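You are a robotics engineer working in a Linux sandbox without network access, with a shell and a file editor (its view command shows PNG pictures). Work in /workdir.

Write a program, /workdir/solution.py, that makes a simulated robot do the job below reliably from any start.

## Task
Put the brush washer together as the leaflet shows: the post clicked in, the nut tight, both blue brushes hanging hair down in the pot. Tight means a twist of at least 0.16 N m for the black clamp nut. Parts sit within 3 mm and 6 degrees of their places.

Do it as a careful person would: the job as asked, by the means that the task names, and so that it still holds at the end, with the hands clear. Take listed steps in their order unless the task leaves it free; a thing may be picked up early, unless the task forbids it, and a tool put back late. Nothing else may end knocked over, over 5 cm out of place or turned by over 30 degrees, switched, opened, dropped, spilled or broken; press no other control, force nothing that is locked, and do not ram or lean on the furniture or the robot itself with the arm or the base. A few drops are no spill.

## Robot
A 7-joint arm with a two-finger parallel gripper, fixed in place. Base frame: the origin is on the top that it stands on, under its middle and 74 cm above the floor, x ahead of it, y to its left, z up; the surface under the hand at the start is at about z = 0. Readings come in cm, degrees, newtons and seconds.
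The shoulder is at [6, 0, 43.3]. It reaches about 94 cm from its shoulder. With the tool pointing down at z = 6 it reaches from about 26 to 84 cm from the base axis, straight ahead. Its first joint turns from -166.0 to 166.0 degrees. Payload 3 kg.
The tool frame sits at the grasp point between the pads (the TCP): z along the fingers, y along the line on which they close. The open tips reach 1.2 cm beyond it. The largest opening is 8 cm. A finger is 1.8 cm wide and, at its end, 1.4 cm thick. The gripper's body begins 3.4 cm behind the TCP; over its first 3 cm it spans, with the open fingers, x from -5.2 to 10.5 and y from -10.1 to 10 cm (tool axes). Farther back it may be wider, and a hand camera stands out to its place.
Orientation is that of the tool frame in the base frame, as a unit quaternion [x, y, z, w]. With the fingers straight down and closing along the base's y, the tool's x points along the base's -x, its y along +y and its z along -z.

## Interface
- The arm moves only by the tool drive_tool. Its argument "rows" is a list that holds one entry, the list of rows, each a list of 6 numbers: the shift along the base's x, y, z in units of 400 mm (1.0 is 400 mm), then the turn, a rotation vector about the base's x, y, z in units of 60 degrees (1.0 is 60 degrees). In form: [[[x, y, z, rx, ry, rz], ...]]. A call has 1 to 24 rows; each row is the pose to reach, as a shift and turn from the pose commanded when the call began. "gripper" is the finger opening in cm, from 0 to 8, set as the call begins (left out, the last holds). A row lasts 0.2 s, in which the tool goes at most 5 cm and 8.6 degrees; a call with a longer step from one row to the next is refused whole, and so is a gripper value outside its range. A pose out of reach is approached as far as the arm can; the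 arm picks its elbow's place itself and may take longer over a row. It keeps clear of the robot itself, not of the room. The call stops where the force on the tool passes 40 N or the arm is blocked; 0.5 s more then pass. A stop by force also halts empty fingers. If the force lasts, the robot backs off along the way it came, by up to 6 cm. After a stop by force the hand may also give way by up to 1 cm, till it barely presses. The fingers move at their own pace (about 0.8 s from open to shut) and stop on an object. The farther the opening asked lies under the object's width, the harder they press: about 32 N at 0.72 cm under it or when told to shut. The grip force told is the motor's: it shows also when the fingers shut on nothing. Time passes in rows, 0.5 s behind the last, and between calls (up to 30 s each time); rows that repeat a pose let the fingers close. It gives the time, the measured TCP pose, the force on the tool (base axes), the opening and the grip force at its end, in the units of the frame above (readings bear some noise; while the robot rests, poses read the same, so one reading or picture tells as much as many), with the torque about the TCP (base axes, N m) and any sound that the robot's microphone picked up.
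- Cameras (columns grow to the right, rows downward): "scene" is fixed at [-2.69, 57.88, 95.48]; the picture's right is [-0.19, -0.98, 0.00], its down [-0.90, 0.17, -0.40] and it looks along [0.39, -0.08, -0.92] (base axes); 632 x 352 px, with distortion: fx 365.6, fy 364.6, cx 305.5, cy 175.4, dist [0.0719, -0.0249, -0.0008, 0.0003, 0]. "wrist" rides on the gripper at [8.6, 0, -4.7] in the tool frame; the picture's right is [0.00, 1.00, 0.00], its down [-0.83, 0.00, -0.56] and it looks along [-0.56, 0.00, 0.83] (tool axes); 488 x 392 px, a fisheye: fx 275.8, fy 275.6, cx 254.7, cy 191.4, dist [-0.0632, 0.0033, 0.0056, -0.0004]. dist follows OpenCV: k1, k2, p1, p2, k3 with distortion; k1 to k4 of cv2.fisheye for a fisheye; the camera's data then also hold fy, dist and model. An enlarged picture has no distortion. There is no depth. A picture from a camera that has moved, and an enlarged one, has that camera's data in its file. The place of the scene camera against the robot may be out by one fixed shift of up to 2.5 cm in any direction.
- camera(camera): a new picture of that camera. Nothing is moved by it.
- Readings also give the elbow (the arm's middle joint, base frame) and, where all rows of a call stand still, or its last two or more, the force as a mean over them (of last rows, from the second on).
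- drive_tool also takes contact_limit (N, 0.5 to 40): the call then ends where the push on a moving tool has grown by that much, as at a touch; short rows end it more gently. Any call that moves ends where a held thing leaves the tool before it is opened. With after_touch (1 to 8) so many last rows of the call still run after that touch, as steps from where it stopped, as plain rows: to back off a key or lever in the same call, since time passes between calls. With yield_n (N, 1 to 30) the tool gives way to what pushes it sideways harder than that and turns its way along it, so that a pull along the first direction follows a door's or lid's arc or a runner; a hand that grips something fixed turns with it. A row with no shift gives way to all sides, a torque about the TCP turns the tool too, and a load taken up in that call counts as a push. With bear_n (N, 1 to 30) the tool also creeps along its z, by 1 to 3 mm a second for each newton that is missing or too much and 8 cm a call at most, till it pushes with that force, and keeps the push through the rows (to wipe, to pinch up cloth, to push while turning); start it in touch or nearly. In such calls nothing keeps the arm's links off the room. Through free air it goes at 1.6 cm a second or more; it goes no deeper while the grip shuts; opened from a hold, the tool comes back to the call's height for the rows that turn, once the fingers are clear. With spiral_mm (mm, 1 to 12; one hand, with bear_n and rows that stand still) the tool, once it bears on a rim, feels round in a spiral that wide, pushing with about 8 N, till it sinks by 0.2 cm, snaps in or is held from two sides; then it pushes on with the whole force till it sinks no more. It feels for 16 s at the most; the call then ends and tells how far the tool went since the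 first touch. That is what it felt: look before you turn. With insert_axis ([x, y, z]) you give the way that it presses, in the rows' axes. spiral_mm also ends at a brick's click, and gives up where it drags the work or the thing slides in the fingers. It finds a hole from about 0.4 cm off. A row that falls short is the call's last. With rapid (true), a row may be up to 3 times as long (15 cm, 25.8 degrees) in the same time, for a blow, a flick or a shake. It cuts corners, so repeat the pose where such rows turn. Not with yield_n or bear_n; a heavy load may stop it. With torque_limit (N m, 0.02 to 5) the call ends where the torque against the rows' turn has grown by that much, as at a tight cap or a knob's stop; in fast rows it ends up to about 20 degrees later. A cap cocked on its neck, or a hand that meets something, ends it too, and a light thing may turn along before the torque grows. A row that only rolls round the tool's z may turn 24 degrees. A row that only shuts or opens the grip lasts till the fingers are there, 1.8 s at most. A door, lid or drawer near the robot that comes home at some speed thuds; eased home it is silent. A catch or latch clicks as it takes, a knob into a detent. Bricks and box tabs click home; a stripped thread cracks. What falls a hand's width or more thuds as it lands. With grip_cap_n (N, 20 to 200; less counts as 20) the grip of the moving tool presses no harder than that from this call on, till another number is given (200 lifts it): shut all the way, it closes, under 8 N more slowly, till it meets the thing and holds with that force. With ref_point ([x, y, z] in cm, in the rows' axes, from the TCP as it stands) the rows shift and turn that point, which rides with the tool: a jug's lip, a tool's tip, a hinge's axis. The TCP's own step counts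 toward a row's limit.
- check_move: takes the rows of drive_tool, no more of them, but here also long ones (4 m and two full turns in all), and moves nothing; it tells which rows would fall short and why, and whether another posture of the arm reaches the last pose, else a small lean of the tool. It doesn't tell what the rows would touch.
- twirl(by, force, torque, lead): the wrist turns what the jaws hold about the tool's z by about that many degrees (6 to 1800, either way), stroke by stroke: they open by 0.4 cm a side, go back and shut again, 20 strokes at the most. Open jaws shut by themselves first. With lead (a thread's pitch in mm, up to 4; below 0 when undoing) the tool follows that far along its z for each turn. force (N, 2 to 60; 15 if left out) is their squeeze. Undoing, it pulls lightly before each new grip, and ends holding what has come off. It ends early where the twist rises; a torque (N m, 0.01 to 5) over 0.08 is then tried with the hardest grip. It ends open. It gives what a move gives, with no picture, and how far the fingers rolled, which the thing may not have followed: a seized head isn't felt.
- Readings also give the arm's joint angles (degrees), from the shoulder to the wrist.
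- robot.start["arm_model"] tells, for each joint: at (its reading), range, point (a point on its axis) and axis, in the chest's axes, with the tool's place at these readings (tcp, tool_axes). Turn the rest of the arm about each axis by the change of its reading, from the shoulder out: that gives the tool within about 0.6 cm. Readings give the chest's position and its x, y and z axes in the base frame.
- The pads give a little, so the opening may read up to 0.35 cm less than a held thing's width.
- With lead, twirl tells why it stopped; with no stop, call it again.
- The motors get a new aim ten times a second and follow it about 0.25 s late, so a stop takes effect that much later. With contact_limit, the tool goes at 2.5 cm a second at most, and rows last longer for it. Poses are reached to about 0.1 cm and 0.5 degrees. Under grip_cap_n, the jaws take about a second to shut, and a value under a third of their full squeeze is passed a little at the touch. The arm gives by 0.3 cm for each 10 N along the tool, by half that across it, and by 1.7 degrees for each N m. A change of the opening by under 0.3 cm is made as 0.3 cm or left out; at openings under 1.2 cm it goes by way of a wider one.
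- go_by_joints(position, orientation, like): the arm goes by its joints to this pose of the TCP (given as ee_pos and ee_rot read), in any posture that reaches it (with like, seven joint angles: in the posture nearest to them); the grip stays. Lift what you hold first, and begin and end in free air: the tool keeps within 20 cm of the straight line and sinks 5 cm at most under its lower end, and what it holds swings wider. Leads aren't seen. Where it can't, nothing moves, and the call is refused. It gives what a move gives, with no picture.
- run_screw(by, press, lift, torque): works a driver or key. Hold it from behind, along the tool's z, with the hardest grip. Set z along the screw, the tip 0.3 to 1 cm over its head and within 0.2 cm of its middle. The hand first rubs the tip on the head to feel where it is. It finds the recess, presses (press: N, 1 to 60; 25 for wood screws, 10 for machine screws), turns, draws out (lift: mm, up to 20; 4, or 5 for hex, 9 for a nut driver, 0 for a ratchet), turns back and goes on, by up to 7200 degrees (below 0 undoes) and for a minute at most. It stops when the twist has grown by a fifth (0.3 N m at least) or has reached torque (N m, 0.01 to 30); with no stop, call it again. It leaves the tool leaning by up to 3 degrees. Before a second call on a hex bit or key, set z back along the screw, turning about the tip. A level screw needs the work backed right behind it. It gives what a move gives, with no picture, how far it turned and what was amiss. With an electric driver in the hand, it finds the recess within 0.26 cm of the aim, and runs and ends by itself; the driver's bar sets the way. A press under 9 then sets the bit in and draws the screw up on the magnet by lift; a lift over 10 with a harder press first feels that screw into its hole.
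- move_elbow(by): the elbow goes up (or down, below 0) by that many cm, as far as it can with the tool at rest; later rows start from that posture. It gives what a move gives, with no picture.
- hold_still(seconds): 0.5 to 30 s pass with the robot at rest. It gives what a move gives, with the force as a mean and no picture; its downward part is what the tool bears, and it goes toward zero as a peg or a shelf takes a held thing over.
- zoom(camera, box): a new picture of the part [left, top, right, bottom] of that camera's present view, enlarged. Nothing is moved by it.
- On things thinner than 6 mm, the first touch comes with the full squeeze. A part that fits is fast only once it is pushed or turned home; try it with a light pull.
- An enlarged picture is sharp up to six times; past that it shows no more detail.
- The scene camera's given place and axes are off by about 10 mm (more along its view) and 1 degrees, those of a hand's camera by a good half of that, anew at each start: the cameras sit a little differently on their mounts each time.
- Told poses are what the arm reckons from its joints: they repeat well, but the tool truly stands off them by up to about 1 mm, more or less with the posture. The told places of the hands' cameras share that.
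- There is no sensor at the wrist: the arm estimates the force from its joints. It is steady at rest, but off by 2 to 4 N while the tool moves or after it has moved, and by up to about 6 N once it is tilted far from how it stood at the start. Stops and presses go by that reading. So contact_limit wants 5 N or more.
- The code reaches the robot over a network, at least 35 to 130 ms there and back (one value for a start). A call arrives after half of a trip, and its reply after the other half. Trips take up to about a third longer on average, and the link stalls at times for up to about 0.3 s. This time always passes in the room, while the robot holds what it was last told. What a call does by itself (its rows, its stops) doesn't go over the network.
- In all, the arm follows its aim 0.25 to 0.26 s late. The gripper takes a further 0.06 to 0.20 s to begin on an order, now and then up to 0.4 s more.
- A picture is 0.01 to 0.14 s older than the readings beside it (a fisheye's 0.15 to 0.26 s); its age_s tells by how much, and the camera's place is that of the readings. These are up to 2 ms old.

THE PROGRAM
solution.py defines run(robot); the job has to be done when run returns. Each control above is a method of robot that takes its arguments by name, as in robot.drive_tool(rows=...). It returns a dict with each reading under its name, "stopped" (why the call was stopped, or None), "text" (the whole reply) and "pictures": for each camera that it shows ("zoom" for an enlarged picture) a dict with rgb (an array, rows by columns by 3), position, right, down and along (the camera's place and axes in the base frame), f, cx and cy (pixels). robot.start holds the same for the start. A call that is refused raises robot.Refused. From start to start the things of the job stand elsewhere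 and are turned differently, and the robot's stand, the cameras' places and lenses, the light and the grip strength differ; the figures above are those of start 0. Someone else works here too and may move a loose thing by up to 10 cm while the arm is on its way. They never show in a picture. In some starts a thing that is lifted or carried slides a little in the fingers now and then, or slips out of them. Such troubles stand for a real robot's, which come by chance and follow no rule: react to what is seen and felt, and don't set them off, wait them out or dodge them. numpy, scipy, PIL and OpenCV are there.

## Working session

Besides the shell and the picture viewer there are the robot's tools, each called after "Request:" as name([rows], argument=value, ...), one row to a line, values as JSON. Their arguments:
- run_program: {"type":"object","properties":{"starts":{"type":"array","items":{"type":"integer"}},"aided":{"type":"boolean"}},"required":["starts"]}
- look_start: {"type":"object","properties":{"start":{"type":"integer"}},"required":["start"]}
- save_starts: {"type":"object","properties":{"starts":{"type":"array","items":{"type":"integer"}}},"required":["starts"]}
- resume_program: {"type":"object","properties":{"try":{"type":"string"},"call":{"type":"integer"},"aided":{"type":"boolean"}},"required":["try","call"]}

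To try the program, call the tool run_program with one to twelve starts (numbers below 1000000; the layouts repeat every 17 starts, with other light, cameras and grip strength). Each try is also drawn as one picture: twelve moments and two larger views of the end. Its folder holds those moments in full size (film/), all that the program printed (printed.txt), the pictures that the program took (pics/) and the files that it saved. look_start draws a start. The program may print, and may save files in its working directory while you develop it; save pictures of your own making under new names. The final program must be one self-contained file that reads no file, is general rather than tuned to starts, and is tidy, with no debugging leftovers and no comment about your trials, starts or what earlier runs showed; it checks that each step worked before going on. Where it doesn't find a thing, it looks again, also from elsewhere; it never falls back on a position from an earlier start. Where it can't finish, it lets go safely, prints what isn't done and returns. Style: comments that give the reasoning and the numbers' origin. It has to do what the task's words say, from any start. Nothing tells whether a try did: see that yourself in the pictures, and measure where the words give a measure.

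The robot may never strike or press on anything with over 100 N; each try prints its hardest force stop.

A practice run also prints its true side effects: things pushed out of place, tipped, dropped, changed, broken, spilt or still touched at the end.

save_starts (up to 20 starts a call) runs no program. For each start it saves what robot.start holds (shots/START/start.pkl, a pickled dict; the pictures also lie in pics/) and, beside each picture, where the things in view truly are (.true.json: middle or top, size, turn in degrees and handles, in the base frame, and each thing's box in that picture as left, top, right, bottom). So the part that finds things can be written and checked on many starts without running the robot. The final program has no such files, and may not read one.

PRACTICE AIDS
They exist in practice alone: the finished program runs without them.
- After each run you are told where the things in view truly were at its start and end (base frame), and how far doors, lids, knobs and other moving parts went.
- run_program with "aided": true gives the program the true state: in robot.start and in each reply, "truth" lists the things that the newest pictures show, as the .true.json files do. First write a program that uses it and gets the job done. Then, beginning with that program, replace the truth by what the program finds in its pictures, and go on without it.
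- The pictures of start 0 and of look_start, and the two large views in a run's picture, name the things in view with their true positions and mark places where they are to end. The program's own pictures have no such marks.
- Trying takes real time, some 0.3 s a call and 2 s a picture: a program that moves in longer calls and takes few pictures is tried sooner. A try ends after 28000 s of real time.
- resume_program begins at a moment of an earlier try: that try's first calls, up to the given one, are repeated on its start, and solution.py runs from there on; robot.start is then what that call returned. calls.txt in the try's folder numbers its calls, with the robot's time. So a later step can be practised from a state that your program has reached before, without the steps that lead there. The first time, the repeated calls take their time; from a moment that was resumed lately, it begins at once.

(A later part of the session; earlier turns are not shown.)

```bash
cd /workdir && wc -l src/*.py && cat mk.sh && cat src/00_head.py src/10_parts.py src/20_plan.py
```

```text
  104 src/00_head.py
  217 src/10_parts.py
  175 src/20_plan.py
  107 src/30_arm.py
  188 src/40_see.py
  170 src/45_find.py
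   89 src/50_eye.py
  256 src/60_survey.py
  525 src/70_job.py
 1831 total
cd /workdir; cat src/*.py dev_log.py ${1:-dev_run_job.py} > solution.py; python -m pyflakes solution.py 2>/dev/null | head; python -c "import ast;ast.parse(open('/workdir/solution.py').read())"
"""Puts the brush washer together in the leaflet's order: pot, sieve, post, hanger, nut, brushes.

The hand camera first surveys the table and is calibrated on the foot.  Each part is then measured
just before it is gripped, and again in the fingers above its place, by fitting its known edges to
the pictures.  It is set in under force limits and looked at once more before the next step begins.

Lengths are in cm, forces in N, angles in degrees (joint vectors in radians).  A pose is a 4x4
matrix in the base frame.
"""
import copy
import heapq
import itertools
from collections import Counter
from contextlib import suppress
from functools import cached_property
from typing import NamedTuple

import cv2
import numpy as np
from scipy import ndimage
from scipy.optimize import least_squares
from scipy.spatial.transform import Rotation


class Setback(Exception):
    """A step did not go as planned; it may be tried again after a fresh look."""


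class NoWay(Setback):
    """No clear path leads to a pose; nothing has moved."""


# ---------------------------------------------------------------- poses

UP = np.array([0.0, 0.0, 1.0])
ITSELF = np.eye(4)
ANY_SPIN = tuple(range(0, 360, 30))


def shift(x=0.0, y=0.0, z=0.0):
    pose = np.eye(4)
    pose[:3, 3] = x, y, z
    return pose


def turn(x=0.0, y=0.0, z=0.0):
    """The pose that turns by this rotation vector."""
    pose = np.eye(4)
    pose[:3, :3] = cv2.Rodrigues(np.radians([x, y, z], dtype=float))[0]
    return pose


def inverse(pose):
    return np.linalg.inv(pose)


def carry(pose, points):
    """Points given in the frame of the pose, in the frame that the pose is given in."""
    return np.asarray(points, float) @ pose[:3, :3].T + pose[:3, 3]


def unit(vectors):
    return vectors / np.maximum(np.linalg.norm(vectors, axis=-1, keepdims=True), 1e-12)


def evenly(items, most):
    return items[np.linspace(0, len(items), min(most, len(items)), endpoint=False).astype(int)]


def heading(pose):
    return np.degrees(np.arctan2(pose[1, 0], pose[0, 0]))


def tilt(pose):
    return np.degrees(np.arccos(np.clip(pose[2, 2], -1, 1)))


def gap(a, b):
    return np.linalg.norm(a[:3, 3] - b[:3, 3])


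def raised(pose, height):
    return shift(z=height) @ pose


def backed(tool, distance):
    """The tool pose drawn back along its fingers."""
    return tool @ shift(z=-distance)


def rotation_vectors(matrices):
    """Rotation vectors (radians) of a stack of rotation matrices."""
    m = matrices
    axis = np.stack([m[..., 2, 1] - m[..., 1, 2], m[..., 0, 2] - m[..., 2, 0],
                     m[..., 1, 0] - m[..., 0, 1]], -1)
    angle = np.arctan2(np.linalg.norm(axis, axis=-1), np.trace(m, axis1=-2, axis2=-1) - 1)
    return unit(axis) * angle[..., None]


def fingers_down(yaw=0.0, lean=0.0):
    """Tool turned so that its camera side heads to yaw; a positive lean lifts the camera side."""
    return turn(z=yaw) @ turn(x=180) @ turn(y=lean)


# ---------------------------------------------------------------- shapes

def beyond(a, b):
    """Signed distance from a corner, given the signed distances from its two square faces."""
    return np.hypot(np.maximum(a, 0), np.maximum(b, 0)) + np.minimum(np.maximum(a, b), 0)


def along_lines(lines, spacing):
    """Points spread along straight lines, and the lines' direction at each."""
    points, ways = [], []
    for a, b in np.array(lines, float):
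        count = int(np.clip(np.linalg.norm(b - a) / spacing, 1, 40))
        points.append(a + (b - a) * ((np.arange(count)[:, None] + 1) / (count + 1)))
        ways.append(np.tile(unit(b - a), (count, 1)))
    return np.concatenate(points), np.concatenate(ways)


class Prism:
    """An upright convex solid between two heights.  One of no height is a hole's rim on a face."""

    def __init__(self, outline, bottom, top, colour=None):
        self.corners, self.bottom, self.top, self.colour = np.array(outline, float), bottom, top, colour
        normals = unit((np.roll(self.corners, -1, 0) - self.corners)[:, ::-1] * (1, -1))
        self.normals = np.r_[np.c_[normals, np.zeros(len(normals))], [UP, -UP]]
        self.offsets = np.r_[(normals * self.corners).sum(1), top, -bottom]

    def beside(self, points):
        return (points @ self.normals[:-2].T - self.offsets[:-2]).max(-1)

    def distance(self, points):
        return beyond(self.beside(points), np.maximum(self.bottom - points[..., 2], points[..., 2] - self.top))

    def edges(self, eye, spacing):
        rims = [np.c_[self.corners, np.full(len(self.corners), z)] for z in sorted({self.bottom, self.top})]
        lines = [line for rim in rims for line in zip(rim, np.roll(rim, -1, 0))]
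        return along_lines(lines + (list(zip(*rims)) if len(rims) > 1 else []), spacing)

    def hides(self, points, eye):
        """Whether the line from each point to the eye passes through it, not just along its skin."""
        slope = (eye - points) @ self.normals.T + 1e-9
        crossing = (self.offsets - 0.02 - points @ self.normals.T) / slope
        return np.where(slope < 0, crossing, 0).max(1).clip(0) < np.where(slope > 0, crossing, 1).min(1).clip(max=1)


def box(half_x, half_y, bottom, top, colour=None, x=0.0, y=0.0):
    return Prism([(x + a * half_x, y + b * half_y) for a, b in ((-1, -1), (1, -1), (1, 1), (-1, 1))],
                 bottom, top, colour)


class Rod(Prism):
    """A round upright solid.  One that runs on smoothly to a given radius at its top shows no rims."""

    def __init__(self, radius, bottom, top, colour=None, x=0.0, y=0.0, to=None):
        self.centre, self.radii = np.array([x, y, 0.0]), (radius, to or radius)
        self.smooth = to is not None
        super().__init__(self.ring(np.arange(16) * np.pi / 8, min(self.radii), 0)[:, :2], bottom, top, colour)

    def ring(self, angles, radius, z):
        return self.centre + np.c_[radius * np.cos(angles), radius * np.sin(angles), np.full(len(angles), z)]

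    def beside(self, points):
        return np.hypot(points[..., 0] - self.centre[0], points[..., 1] - self.centre[1]) - max(self.radii)

    def edges(self, eye, spacing):
        found, ends = [np.zeros((2, 0, 3))], list(zip(self.radii, (self.bottom, self.top)))
        for radius, z in () if self.smooth else dict.fromkeys(ends):
            angles = np.linspace(0, 2 * np.pi, int(np.clip(2 * np.pi * radius / spacing, 4, 90)), endpoint=False)
            found.append((self.ring(angles, radius, z), np.c_[-np.sin(angles), np.cos(angles), 0 * angles]))
        x, y, z = eye - self.centre
        if self.top > self.bottom:
            # Its sides show where a line from the eye just touches it, as wide as it is at the eye's height.
            wide = self.radii[0] + (self.radii[1] - self.radii[0]) * (z - self.bottom) / (self.top - self.bottom)
            if abs(wide) < np.hypot(x, y):
                angles = np.arctan2(y, x) + np.arccos(wide / np.hypot(x, y)) * np.array([-1, 1])
                found.append(along_lines(list(zip(*(self.ring(angles, *end) for end in ends))), spacing))
        return tuple(np.concatenate(each) for each in zip(*found))


def rim(radius, z, colour=None, x=0.0, y=0.0):
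    return Rod(radius, z, z, colour, x, y)


class Lines:
    """Straight edges that bound no solid."""
    bottom = top = 0

    def __init__(self, *lines):
        self.lines = lines

    def edges(self, eye, spacing):
        return along_lines(self.lines, spacing)


class Cup(Rod):
    """A rod that is open at its top, so that what is in it shows through its mouth."""

    def hides(self, points, eye):
        mouth = points + (eye - points) * ((self.top - points[:, 2:]) / (eye[2] - points[:, 2:] + 1e-9))
        return super().hides(points, eye) & (np.maximum(self.beside(points), self.beside(mouth)) > 0)


# ---------------------------------------------------------------- the parts
# Sizes were measured in close-up pictures.  The parts' own frames have z up as assembled, and:
#   foot    origin under its middle, x towards the round recess
#   pot, sieve, nut    origin under their middle
#   post    origin at the shoulder that sits on the foot
#   hanger  origin under its square hole, x towards the brush holes
#   brush   origin at the collar's face that rests on the hanger
#   page    origin at the middle of its lower edge, y up the page

FOOT_TOP, SOCKET_X, RECESS_X, RECESS_FLOOR = 1.8, -5.49, 2.5, 1.0
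POT_FLOOR = 0.4
POST_SHOULDER, POST_TOP, POST_BOTTOM, BLOCK_TOP = 10.0, 12.0, -1.4, 2.0
HANGER_TOP, HOLES = 1.0, ((8.0, -2.0), (8.0, 2.0))
NUT_TOP, PITCH = 1.3, 0.1
BRUSH_ON_REST, REST_FLOOR = 1.6, 0.4

SOLIDS = {
    "foot": [box(7.8, 5.2, 0, FOOT_TOP, "green"), rim(4.3, FOOT_TOP, x=RECESS_X),
             box(0.71, 0.71, FOOT_TOP, FOOT_TOP, x=SOCKET_X)],
    "pot": [Cup(4.2, 0.04, 6.04, "grey"), rim(4.09, 6.04), rim(4.09, POT_FLOOR)],
    "sieve": [Rod(3.05, 0.1, 1.0), Rod(3.6, 1.0, 1.35), rim(3.48, 1.4), Rod(0.3, 1.4, 5.37, to=0.3), rim(0.47, 5.37),
              Rod(0.47, 5.37, 5.57, to=0.7), Rod(0.7, 5.57, 7.05, to=0.7), rim(0.64, 7.13, "black")],
    "post": [box(0.6, 0.6, POST_BOTTOM, 0), box(0.8, 0.8, 0, POST_SHOULDER, "grey"),
             box(0.5, 0.5, POST_SHOULDER, 10.7), Rod(0.3, 10.9, POST_TOP)],
    "block": [box(3, 3, 0, BLOCK_TOP, "wood")],
    "hanger": [Prism([(-1.3, -1.3), (6.5, -3.2), (9.4, -3.2), (9.4, 3.2), (6.5, 3.2), (-1.3, 1.3)],
                     0, HANGER_TOP, "red"), box(0.53, 0.53, HANGER_TOP, HANGER_TOP),
               *(rim(0.48, HANGER_TOP, x=x, y=y) for x, y in HOLES)],
    "nut": [Rod(0.7, 0, 0.45), rim(1.38, 0.45), Rod(1.38, 0.45, NUT_TOP, to=1.33), rim(1.33, NUT_TOP, "black"),
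            rim(0.32, NUT_TOP)],
    "brush": [Rod(0.375, -3.8, 0, "blue"), rim(0.685, 0), Rod(0.685, 0, 2.3, "black", to=0.685),
              Rod(0.685, 2.3, 3.0, to=0.42), rim(0.42, 3.0), Rod(0.375, 3.0, 4.9, "blue", to=0.375),
              Rod(0.375, 4.9, 8.37, "blue", to=0.205), rim(0.205, 8.37), Rod(0.315, -6.0, -3.8, to=0.375),
              rim(0.315, -6.0), Rod(0.36, -6.75, -6.0, "brown", to=0.315), Rod(0.03, -8.45, -6.75, "brown", to=0.36)],
    "rest": [box(3.9, 4.3, 0, REST_FLOOR), box(3.9, 0.5, 0, 1.3, y=-3.8), box(3.9, 0.5, 0, 1.3, y=3.8)],
    # The clear edges of a finger's black pad, in the tool's axes from the middle of its face.
    "pad": [Lines([(0.87, 0.2, 0.86), (0.87, 0.93, 0.86)], [(0.87, 0.93, 0.86), (0.87, 0.94, -0.7)],
                  [(0.67, 0.785, -0.7), (-0.74, 0.785, -0.7)], [(-0.74, 0.1, -0.7), (-0.74, 0.73, -0.7)])],
    # The plate that the robot is bolted to, above the table; the arm's base and trunk; the camera's pole.
    "robot": [box(18, 17.6, 6.5, 10.2, x=-3, y=4.3), box(11.5, 9.5, 0, 24, x=1.5), Rod(7.5, 24, 45, x=6),
              Rod(3.2, 10, 120, x=-16.1, y=17.2)],
    "wall": [box(300, 10, 0, 200, y=10)],
    "skirting": [box(70, 0.1, 0, 0)],
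    # Until the parts are found, anything as tall as the post in its block may stand anywhere.
    "unknown": [box(200, 200, 0, BLOCK_TOP + POST_TOP)],
    # The leaflet's page with its largest drawings, and the folded card that bears it.
    "page": [Prism([(6.6, 3.2), (12.2, 2.2), (12.2, 6.4), (6.6, 5.4)], 0, 0, "red"),
             box(5.1, 3.4, 0, 0, x=10.1, y=4.3), box(21, 14.85, 0, 0, y=14.85), box(20.3, 4.4, 0, 0, y=13.7),
             Prism([(-18.9, 21.4), (-12.2, 19.9), (-10.3, 22.3), (-16.8, 24.0)], 0, 0, "green"),
             box(1.2, 0.4, 0, 0, "red", -15.0, 15.6), box(1.3, 0.4, 0, 0, "red", -10.8, 6.0),
             box(0.8, 0.5, 0, 0, "green", 5.9, 1.6), box(0.8, 0.5, 0, 0, "green", 5.9, 7.0)],
    "leaflet": [Prism([(0, 0), (19.3, 0), (13.4, 26.5)], -21, 21)],
}
PAGE_SLOPE = turn(x=63.2)
LEAFLET_OF_PAGE = inverse(PAGE_SLOPE) @ turn(z=90) @ turn(x=90)

# Where the parts belong, in the foot's frame.
SEAT = {"pot": shift(RECESS_X, 0, RECESS_FLOOR),
        "sieve": shift(RECESS_X, 0, RECESS_FLOOR + POT_FLOOR),
        "post": shift(SOCKET_X, 0, FOOT_TOP),
        "hanger": shift(SOCKET_X, 0, FOOT_TOP + POST_SHOULDER),
        "nut": shift(SOCKET_X, 0, FOOT_TOP + POST_SHOULDER + HANGER_TOP)}


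ROUND = ("pot", "sieve", "nut")
SUPPORTS = ("foot", "block", "pot")      # a fallen part may come to lie on these
ON_REST = shift(z=BRUSH_ON_REST) @ turn(x=90)
# The tilts at which each part can lie on the table, the handiest first.
TILTS = {"pot": (0, 90), "sieve": (0, 117), "post": (90,), "hanger": (0,), "nut": (0, 90, 180), "brush": (90,)}


def kind(name):
    """'brush 1' and 'brush 2' are both of the kind 'brush'."""
    return name.split()[0]


def bodies(name):
    """The solids of a thing, without the rims drawn on them."""
    return [solid for solid in SOLIDS[kind(name)] if solid.top > solid.bottom]


def rests(name):
    """The poses in which a part can lie on a table at height zero."""
    points = np.concatenate([Prism.edges(solid, UP, 0.1)[0] for solid in bodies(name)])
    return [raised(turn(x=angle), -carry(turn(x=angle), points)[:, 2].min(initial=0)) for angle in TILTS[kind(name)]]


def load_of(held):
    """Balls (x, y, z, radius) along the edges of a held part, to keep it clear of things."""
    points = [carry(hold, Prism.edges(solid, UP, 1.0)[0]) for name, hold in held.items() for solid in bodies(name)]
    points = evenly(np.concatenate([np.zeros((0, 3)), *points]), 70)
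    return np.c_[points, np.full(len(points), 0.1)]


class World(dict):
    """The last seen pose of each thing, by name."""

    def __init__(self):
        super().__init__(robot=ITSELF)
        self.table = 0.0

    def but(self, *names):
        """The things that may hide the named ones."""
        return {name: pose for name, pose in self.items() if name not in (*names, "unknown", "wall", "rest")}

    def distance(self, points, skip=()):
        """How far each point is from the nearest thing; negative inside one."""
        nearest = np.full(points.shape[:-1], 99.0) if "table" in skip else points[..., 2] - self.table
        for name, pose in self.items():
            if name not in skip:
                local = carry(inverse(pose), points)
                for solid in bodies(name):
                    nearest = np.minimum(nearest, solid.distance(local))
        return nearest


# ---------------------------------------------------------------- the arm's shape, postures and paths

FINGER_REACH, FINGER_HALF = 1.2, 0.9     # the tips beyond the TCP, and half a finger's width
WIDE_OPEN = 8.0

# The hand as balls in the tool frame: body, the block on its back, camera and stalk, flange, wrist.
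HAND_BALLS = np.array(
    [(x, y, -4.4, 1.0) for x in (-2, 0, 2) for y in np.linspace(-9.1, 9.1, 11)]
    + [(0, y, z, 3.1) for y in (-7.2, -3.6, 0, 3.6, 7.2) for z in (-6.8, -11.0)]
    + [(-4.2, y, z, 1.0) for y in (-1.2, 1.2) for z in (-4.6, -7.2)]
    + [(9.0, 0, -5.3, 2.1), (6.3, 0, -6.8, 1.2), (4.0, 0, -7.8, 1.2)]
    + [(0, 0, -13.7, 5.0), (0, 0, -19.5, 5.5), (0, 0, -23.5, 5.5)])
HAND_MARGIN, ARM_MARGIN = 0.5, 1.5       # least room; the elbow's place is less certain than the hand's


def finger_balls(opening):
    half = opening / 2
    one = [(x, half + y, z, 0.45) for x in (-0.5, 0.5) for y in (0.45, 0.95) for z in (0.75, -0.3)]
    one = np.array(one + [(0, half + 1.4, -1.5, 0.9), (0, half + 1.9, -2.8, 0.9)])
    return np.r_[one, one * (1, -1, 1, 1)]


class Planner:
    """Kinematics from the arm's model, and the choice of postures and paths that keep clear."""

    def __init__(self, start, world):
        model, axes = start["arm_model"], np.array(start["chest axes"])
        self.world = world
        self.zero = np.radians(model["at"])
        self.low, self.high = np.radians(model["range"]).T
        self.points = np.array(model["point"]) @ axes + start["chest position"]
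        self.axes = unit(np.array(model["axis"]) @ axes)
        self.cross = np.cross(np.eye(3), self.axes[:, None])
        self.tool = shift(*(np.array(model["tcp"]) @ axes + start["chest position"]))
        self.tool[:3, :3] = Rotation.from_matrix((np.array(model["tool_axes"]) @ axes).T).as_matrix()
        self.shoulder = self.points[1]
        self.random = np.random.default_rng(0)

    def forward(self, joints):
        """Tool poses, and each joint's point and axis, for a stack of postures."""
        count = len(joints)
        pose = np.tile(np.eye(4), (count, 1, 1))
        points, axes = np.zeros((2, count, 7, 3))
        for j, (point, axis, cross) in enumerate(zip(self.points, self.axes, self.cross)):
            points[:, j] = pose[:, :3, :3] @ point + pose[:, :3, 3]
            axes[:, j] = pose[:, :3, :3] @ axis
            angle = (joints[:, j] - self.zero[j])[:, None, None]
            pose[:, :3, :3] = pose[:, :3, :3] @ (np.eye(3) + np.sin(angle) * cross
                                                 + (1 - np.cos(angle)) * (cross @ cross))
            pose[:, :3, 3] = points[:, j] - pose[:, :3, :3] @ point
        return pose @ self.tool, points, axes

    def solve(self, poses, joints, rounds=45, relax=1.0):
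        """Damped least-squares postures for the poses, and whether each is reached.

        With relax, the spare freedom draws the joints off their ends and the elbow upright."""
        arm = 30.0                       # cm that count as much as one radian
        middle, half = (self.low + self.high) / 2, (self.high - self.low) / 2
        for count in range(rounds + 1):
            now, points, axes = self.forward(joints)
            error = np.c_[(poses[:, :3, 3] - now[:, :3, 3]) / arm,
                          rotation_vectors(poses[:, :3, :3] @ now[:, :3, :3].swapaxes(1, 2))]
            if count == rounds:
                return joints, np.linalg.norm(error, axis=1) * arm < 0.1
            columns = np.concatenate([np.cross(axes, now[:, None, :3, 3] - points) / arm, axes], 2)
            jacobian = columns.swapaxes(1, 2)
            drift = -0.3 * ((joints - middle) / half) ** 9
            drift[:, 2] -= 0.05 * joints[:, 2]
            drift *= relax * (count < rounds - 8)
            wanted = error[..., None] - jacobian @ drift[..., None]
            step = drift + (columns @ np.linalg.solve(jacobian @ columns + 1e-3 * np.eye(6), wanted))[..., 0]
            step /= np.maximum(np.abs(step).max(1, keepdims=True) / 0.4, 1)
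            joints = np.clip(joints + step, self.low + 0.04, self.high - 0.04)

    def room(self, poses, balls, skip=()):
        """The least distance between the things and balls that ride on each of the poses."""
        centres = balls[:, :3] @ poses[:, :3, :3].swapaxes(1, 2) + poses[:, None, :3, 3]
        return (self.world.distance(centres, skip) - balls[:, 3]).min(1)

    def arm_room(self, points, axes):
        """The same for elbow, forearm and wrist, whose strut lies to one side of the sixth joint."""
        elbow, wrist, along, side = points[:, 3], points[:, 4], axes[:, 4], axes[:, 5]
        centres = np.stack([elbow, wrist - 30 * along, wrist - 22 * along, wrist - 14 * along + 7 * side,
                            wrist - 7 * along + 8 * side, wrist + 7 * side, wrist], 1)
        return (self.world.distance(centres) - (8, 6.5, 6, 4.5, 4.5, 5.5, 6)).min(1)

    def strain(self, joints):
        """A cost for postures near a joint's end, near the stretched arm or with the elbow swung out."""
        spare = np.degrees(np.minimum(joints - self.low, self.high - joints))
        stretch = np.maximum(60 - np.degrees(joints[:, 3]), 0)       # the arm is straight at 27
        return ((np.maximum(15 - spare, 0) / 7) ** 2).sum(1) + (stretch / 11) ** 2 \
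            + 0.4 * np.abs(joints[:, 2]) + 0.2 * np.abs(joints[:, 4])

    def rate(self, moves, joints, opening, skip=(), load=np.zeros((0, 4))):
        """Costs (inf where it can't be done) and first postures of moves, each a run of tool poses.

        The fingers, and a load, may touch the things named in skip."""
        moves = np.array(moves)
        count, steps = moves.shape[:2]
        flat = moves.reshape(-1, 4, 4)
        room = self.room(flat, HAND_BALLS) - HAND_MARGIN
        fingers = self.room(flat, np.r_[finger_balls(opening), load], skip)
        room = np.minimum(room, np.where(fingers > 0, 1.5 + fingers, -1)).reshape(count, steps).min(1)
        costs, postures = np.full(count, np.inf), np.zeros((count, 7))
        free = np.flatnonzero(room > 0)
        if not len(free):
            return costs, postures

        # Seeds: the wrist straight or rolled to either side, the last joint at either side of its middle.
        seeds = np.array([(0, 0.3, 0, 2.1, roll, 0.6 + 0.3 * abs(roll), last)
                          for roll in (0, 1.3, -1.3) for last in (-2.4, -0.8, 0.8)])
        index = np.repeat(free, len(seeds))
        trial = np.tile(seeds, (len(free), 1))
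        wrist = moves[index, -1, :3, 3] - 20 * moves[index, -1, :3, 2] - self.shoulder
        trial[:, 0] = np.arctan2(wrist[:, 1], wrist[:, 0])
        trial, reached = self.solve(moves[index, steps // 2], trial)
        index, trial = index[reached], trial[reached]
        if not len(index):
            return costs, postures
        first, reached = self.solve(moves[index, 0], trial, 15, 0)
        trial, strain, least = first, 0, room[index]
        for step in range(steps):
            trial, there = self.solve(moves[index, step], trial, 10, 0)
            reached &= there
            strain = np.maximum(strain, self.strain(trial))
            least = np.minimum(least, self.arm_room(*self.forward(trial)[1:]) - ARM_MARGIN)
        cost = strain + 0.5 * np.maximum(3 - least, 0) ** 2 + 0.15 * np.abs(first - joints).sum(1)
        for i in np.flatnonzero(reached & (least > 0)):
            if cost[i] < costs[index[i]]:
                costs[index[i]], postures[index[i]] = cost[i], first[i]
        return costs, postures

    def path(self, start, goal, balls):
        """Postures from start to goal between which the joints can run evenly without touching."""
        def room(joints):
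            poses, points, axes = self.forward(joints)
            return np.minimum(self.room(poses, balls), self.arm_room(points, axes) - 1), poses

        ends = np.array([start, goal])
        end_room, end_poses = room(ends)

        def clear(a, b, margin):
            # The margin wanted on the way narrows to what there is at the two ends.
            joints = np.linspace(a, b, int(np.abs(a - b).max() / 0.03) + 3)
            found, poses = room(joints)
            away = np.linalg.norm(poses[:, None, :3, 3] - end_poses[:, :3, 3], axis=2)
            return (found >= np.minimum(margin, (end_room - 0.2 * np.abs(end_room) - 0.1 + 0.15 * away).min(1))).all()

        # Stations on the way: both ends lifted, and postures with the hand high and drawn in.
        lifts = np.array([raised(pose, height) for pose in end_poses for height in (6, 13, 22)])
        lifted, reached = self.solve(lifts, np.repeat(ends, 3, 0), 20, 0)
        mix = self.random.random((45, 1))
        loose = start * mix + goal * (1 - mix) + self.random.normal(0, 0.25, (45, 7))
        loose[:, 1] -= self.random.uniform(0.1, 0.8, 45)
        own = np.repeat(ends, 4, 0)
        own[:, 1] -= np.tile((0.1, 0.2, 0.35, 0.55), 2)
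        stations = np.clip(np.r_[lifted[reached], own, loose], self.low + 0.1, self.high - 0.1)
        nodes = np.r_[ends, stations[room(stations)[0] > 3]]
        lengths = np.linalg.norm((nodes[:, None] - nodes) * (1.5, 1.5, 1, 1, 0.6, 0.6, 0.3), axis=2)
        for margin in (4.0, 2.0):
            queue, done = [(0.0, 0.0, [0])], set()
            while queue:
                _, length, route = heapq.heappop(queue)
                here = route[-1]
                if here in done or (len(route) > 1 and not clear(nodes[route[-2]], nodes[here], margin)):
                    continue
                if here == 1:
                    return nodes[route]
                done.add(here)
                for other in set(range(len(nodes))) - done:
                    further = length + lengths[here, other] + 0.1
                    heapq.heappush(queue, (further + lengths[other, 1], further, route + [other]))
        raise NoWay("there is no clear way for the arm")
```

```bash
cd /workdir && cat src/60_survey.py
```

```text
# ---------------------------------------------------------------- the survey

# The least likeness at which a thing counts as found from high up; the plainest things come first.
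LIKENESS = {"hanger": 0.35, "block": 0.33, "brush 1": 0.15, "brush 2": 0.15, "pot": 0.35, "nut": 0.3, "sieve": 0.2}
# A thing shows about 0.7 of its edges where it is, 0.4 a few mm off, and 0.1 where it is absent.
SURE, LIKELY, DOUBTFUL = 0.7, 0.55, 0.33
# How far a pose is expected to be off: of a thing that rests on something level, and of any other.
LEVEL, ASKEW = (0.2, 0.2, 0.04, 0.1, 0.1, 2), (0.2, 0.2, 0.2, 3, 3, 3)
IN_SIGHT = 20.0                          # so many cm of the washer's edges tell its place to about 1 mm


class Survey:
    """Finds the things on the table, and keeps the world up to date."""

    def __init__(self, arm, eye, world):
        self.arm, self.eye, self.world = arm, eye, world
        self.shoulder = arm.planner.shoulder
        self.mounted = {"foot": ITSELF}  # the assembled parts' poses in the foot's frame
        self.ground = []                 # points that are known to lie on the table
        self.at_first = None             # the scene from high up, before anything was touched

    # ---- from high up

    def azimuth(self, pose):
        x, y, _ = pose[:3, 3] - self.shoulder
        return np.degrees(np.arctan2(y, x))

    def high_up(self, azimuth):
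        """The hand's pose near the robot from which its camera overlooks the table in that direction."""
        return shift(*self.shoulder[:2], 50) @ turn(z=azimuth) @ shift(34) @ fingers_down(180, 15)

    def overlook(self, azimuth, *offsets):
        """Views from high up, in those of the directions that the arm can turn to."""
        views = []
        for offset in offsets:
            if self.arm.go([self.high_up(azimuth + offset)]) is not None:
                if self.arm.opening < WIDE_OPEN:
                    self.arm.grip(WIDE_OPEN)         # so that what lies straight ahead shows between the fingers
                views.append(self.eye.look())
        return views

    def begin(self):
        """Finds the foot, the leaflet and the wall, calibrates the camera, and then finds the parts."""
        arm, world = self.arm, self.world
        world["unknown"] = ITSELF
        if not arm.line(raised(arm.aim, max(45 - arm.aim[2, 3], 0))):
            raise Setback("the hand was stopped on its way up")
        views, ahead = [], self.azimuth(arm.pose)
        for offset in (0, 45, -45, 90, -90, 135, -135):
            views += self.overlook(ahead, offset)
            foot = self.find_foot(views, (0, 0), 100)
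            if foot is not None:
                break
        else:
            raise Setback("the foot was not found")
        ahead = self.azimuth(foot)
        views += self.overlook(ahead, 30, -30, 0)
        foot = self.find_foot(views, (0, 0), 100)
        if foot is None:
            raise Setback("the foot was not found again")
        self.set_foot(foot)
        for offset in (60, -60, 90, -90):
            if self.find_leaflet(views):
                break
            views += self.overlook(ahead, offset)
        self.at_first = Scene(views, {})

        top = carry(foot, FOOT_TOP * UP)
        for yaw, lean, distance in ((180, 0, 23), (270, -15, 24), (90, 0, 27), (0, 15, 25), (180, -20, 26)):
            stations = [self.eye.facing(top, ahead + yaw + more, lean, distance + back, max(15, lean + 10))
                        for more in (0, -20, 20, -40) for back in (0, 5)]
            if arm.go(stations) is not None:
                views.append(self.eye.look())
        mount, foot, share = calibrate(views, foot, world)
        say("calibrate", round(share, 2))
        if share < SURE:
            raise Setback("the camera could not be calibrated on the foot")
        self.eye.mount[:], world.table = mount, foot[2, 3]
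        self.set_foot(foot)
        self.find_leaflet(views)
        self.find_parts(views)
        self.ground = [np.r_[pose[:2, 3], world.table] for pose in world.but("robot", "leaflet").values()]

    def find_foot(self, views, middle, reach):
        screens = {name: self.world[name] for name in ("robot", "leaflet") if name in self.world}
        scene = Scene(views, screens | self.arm.carried)
        foot, score = scene.search(self.mounted, ITSELF, self.world, middle, reach, 1.0)
        return foot if score > 0.3 else None

    def find_leaflet(self, views):
        page, score = Scene(views, {}).search({"page": ITSELF}, PAGE_SLOPE, self.world, (0, 0), 130, 1.0)
        if score < 0.2:
            return False
        self.world["leaflet"] = page @ LEAFLET_OF_PAGE
        # The wall stands a hand's width behind the leaflet and meets the table in a dark line.
        stand, line = page @ inverse(PAGE_SLOPE), Looks({"skirting": ITSELF}, 60 * UP)
        wall, score = Scene(views, self.world.but()).polish(line, [stand @ shift(y=31)], 1.5,
                                                            np.array([0, 6, 0, 0, 0, 8]), stand[:3, :3])
        self.world["wall"] = wall if score > 0.25 else stand @ shift(y=24)
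        return True

    def find_parts(self, views):
        """Finds the parts that still lie as they were laid out; for missing ones it looks from further sides."""
        world = self.world
        loose = [name for name in LIKENESS if name not in self.mounted]
        in_block = "post" not in self.mounted
        for offsets in ((15, -15), (50, -50), ()):
            for name in loose + ["post"] * in_block:
                world.pop(name, None)
            # Each thing found hides its pixels from the searches that follow.
            for name in loose:
                resting = ON_REST if kind(name) == "brush" else ITSELF
                pose, score = Scene(views, world.but()).search({name: ITSELF}, resting, world, world["foot"][:2, 3], 60)
                if score > LIKENESS[name]:
                    world[name] = pose
                    if name == "block" and in_block:
                        world["post"] = raised(pose, BLOCK_TOP)
            if all(name in world for name in loose):
                break
            views = views + self.overlook(self.azimuth(world["foot"]), *offsets)
        if "rest" not in world and "brush 1" in world and "brush 2" in world:
            middle = (world["brush 1"] + world["brush 2"])[:3] @ (0, 0, 0.3, 0.5)
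            world["rest"] = shift(*middle[:2], world.table) @ turn(z=heading(world["brush 1"]))
        world.pop("unknown", None)

    # ---- the washer, which is light and shifts when it is touched

    def washer_at(self, foot):
        return {name: foot @ at for name, at in self.mounted.items()}

    def set_foot(self, foot):
        self.world.update(self.washer_at(foot))

    def on_washer(self, pose):
        return bool(SOLIDS["foot"][0].beside(carry(inverse(self.world["foot"]), pose[:3, 3])) < 0)

    def landmarks(self):
        """What the washer is measured by: the foot, and the hanger once that is clamped to it."""
        return {name: self.mounted[name] for name in ("foot", "hanger")[:1 + ("nut" in self.mounted)]}

    def washer_in_sight(self, tool):
        return self.eye.would_see(tool, {name: self.world[name] for name in self.landmarks()}, self.world.but())

    def track(self, views):
        """Measures the washer anew; False if the pictures don't show it."""
        world, parts = self.world, self.landmarks()

        def measured(foot):
            things = world.but() | self.washer_at(foot) | self.arm.carried
            # Its edges lie a little differently in each light, which a small freedom in height takes up.
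            return measure(views, parts, foot, (0.15, 0.15, 0.05, 1e-3, 1e-3, 0.7),
                           {name: pose for name, pose in things.items() if name not in parts},
                           reach=0.5, rivals=nudges(x=(-0.3, 0, 0.3), about_z=(-3, 0, 3)))

        foot, share = measured(world["foot"])
        if share < LIKELY and (elsewhere := self.find_foot(views, world["foot"][:2, 3], 20)) is not None:
            foot, share = likelier((foot, share), measured(elsewhere))
        say("foot", round(share, 2), ps(inverse(world["foot"]) @ foot))
        # A small shift is believed only if it is well borne out.
        if share > (LIKELY if gap(foot, world["foot"]) < 1 else (LIKELY + DOUBTFUL) / 2):
            self.set_foot(shift(*foot[:2, 3], world.table) @ turn(z=heading(foot)))
        return share > DOUBTFUL

    # ---- single parts, from near by

    def follow(self, parts, expected, views):
        """Measures things where they are expected or, if they don't show well there, where they were moved to."""
        others = self.world.but(*parts)

        def measured(pose):
            return measure(views, parts, pose, LEVEL, others, rivals=NEARER_OR_FARTHER)

        kept = measured(expected)
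        if kept[1] > SURE:
            return kept
        resting = shift(*-expected[:2, 3], -self.world.table) @ expected
        found, _ = Scene(views, others).search(parts, resting, self.world, expected[:2, 3], 14)
        return kept if found is None else likelier(kept, measured(found))

    def walk_round(self, name):
        """Pictures of a part from three sides, if possible slanting by 35 degrees, which tells heights well."""
        pose, yaws, views = self.world[name], ANY_SPIN, []
        middle = carry(pose, load_of({name: ITSELF})[:, :3]).mean(0)
        for _ in range(3):
            ways = list(itertools.product(yaws, (-20, 0), (24, 30)))
            choice = self.arm.go([self.eye.facing(middle, *way) for way in ways],
                                 [0.2 * lean + 0.1 * distance for _, lean, distance in ways])
            if choice is None:
                break
            views += self.eye.closer(self.eye.look(), {name: ITSELF}, pose, self.world.but(name))
            yaws = [yaw for yaw in yaws if np.cos(np.radians(yaw - ways[choice][0])) < 0.1]
        return views

    def lying_about(self, name, views, *areas):
        """The part's likeliest poses, lying any way on a thing, or on the table within the areas (middle, reach)."""
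        world = self.world
        levels = [(Scene(views, world.but(name), self.at_first), 0.0, areas)]
        for support in world.but(name).keys() & SUPPORTS:
            height = carry(world[support], bodies(support)[0].top * UP)[2] - world.table
            levels.append((Scene(views, world.but(name, "foot", support), self.at_first), height,
                           [(world[support][:2, 3], 10)]))
        found = [scene.search({name: ITSELF}, raised(resting, height), world, *area)
                 for scene, height, areas in levels for area in areas for resting in rests(name)]
        return [pose for pose, score in sorted(found, key=lambda each: -each[1]) if score > 0.05]

    def examine(self, name, guess):
        """Measures a part from all round the place where it is thought to be; gives the share of it that shows."""
        world, parts = self.world, {name: ITSELF}
        world[name], before = guess, world["foot"]
        views = self.walk_round(name)
        if not views:
            return 0.0
        if self.on_washer(guess) and self.track(views):
            guess = world["foot"] @ inverse(before) @ guess
        others = world.but(name)
        best = likelier(measure(views, parts, guess, LEVEL, others, rivals=nudges(x=(-0.4, 0, 0.4), y=(-0.4, 0, 0.4))),
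                        measure(views, parts, guess, ASKEW, others, rivals=nudges(z=(0.35, 0.7))))
        say("try", name, round(best[1], 2), ps(inverse(guess) @ best[0]))
        if best[1] < LIKELY:
            for pose in [guess] + self.lying_about(name, views, (guess[:2, 3], 10))[:3]:
                leaning = Scene(views, world.but(name, *SUPPORTS)).tumble(parts, pose)
                best = likelier(best, likelier(measure(views, parts, pose, LEVEL, others),
                                               measure(views, parts, leaning, ASKEW, others)))
                say("try", name, round(best[1], 2), ps(inverse(guess) @ best[0]))
        if name == "post" and tilt(best[0]) > 45:
            # Lying, it fits nearly as well end for end, or slid along itself.
            ends = ITSELF, shift(z=POST_SHOULDER) @ turn(y=180)
            best = max((measure(views, parts, best[0] @ end @ shift(z=slide), LEVEL, others)
                        for end in ends for slide in np.arange(-2, 2.1, 0.5)), key=lambda each: each[1])
        say("examine", name, round(best[1], 2), ps(inverse(guess) @ best[0]))
        world[name] = best[0]
        return best[1]

    def locate(self, name, last, seat):
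        """Looks the table over anew, and then closely at each place where the part may have ended up."""
        world = self.world
        near_seat = self.on_washer(last)
        # Each time from slightly other sides, since the fingers hide a piece of each picture.
        aside = self.arm.planner.random.uniform(-12, 12)
        views = self.overlook(self.azimuth(last) + aside, 10, -10)
        views += self.overlook(self.azimuth(world["foot"]) + aside, 30, 0, -30)
        if not views or not self.track(views):
            raise Setback("the washer was not found again")
        self.find_parts(views)
        guesses = [world["foot"] @ seat] * near_seat + ([world[name]] if name in world else [])
        guesses += self.lying_about(name, views, (last[:2, 3], 25), (world["foot"][:2, 3], 60))
        best = None, (LIKELY + DOUBTFUL) / 2
        for i, guess in enumerate(guesses):
            if best[1] < LIKELY and all(gap(guess, earlier) > 3 for earlier in guesses[:i]):
                share = self.examine(name, guess)
                best = max(best, (world[name], share), key=lambda each: each[1])
        world.pop(name, None)
        if best[0] is None:
            raise Setback(f"the {name} was not found")
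        world[name] = best[0]
```

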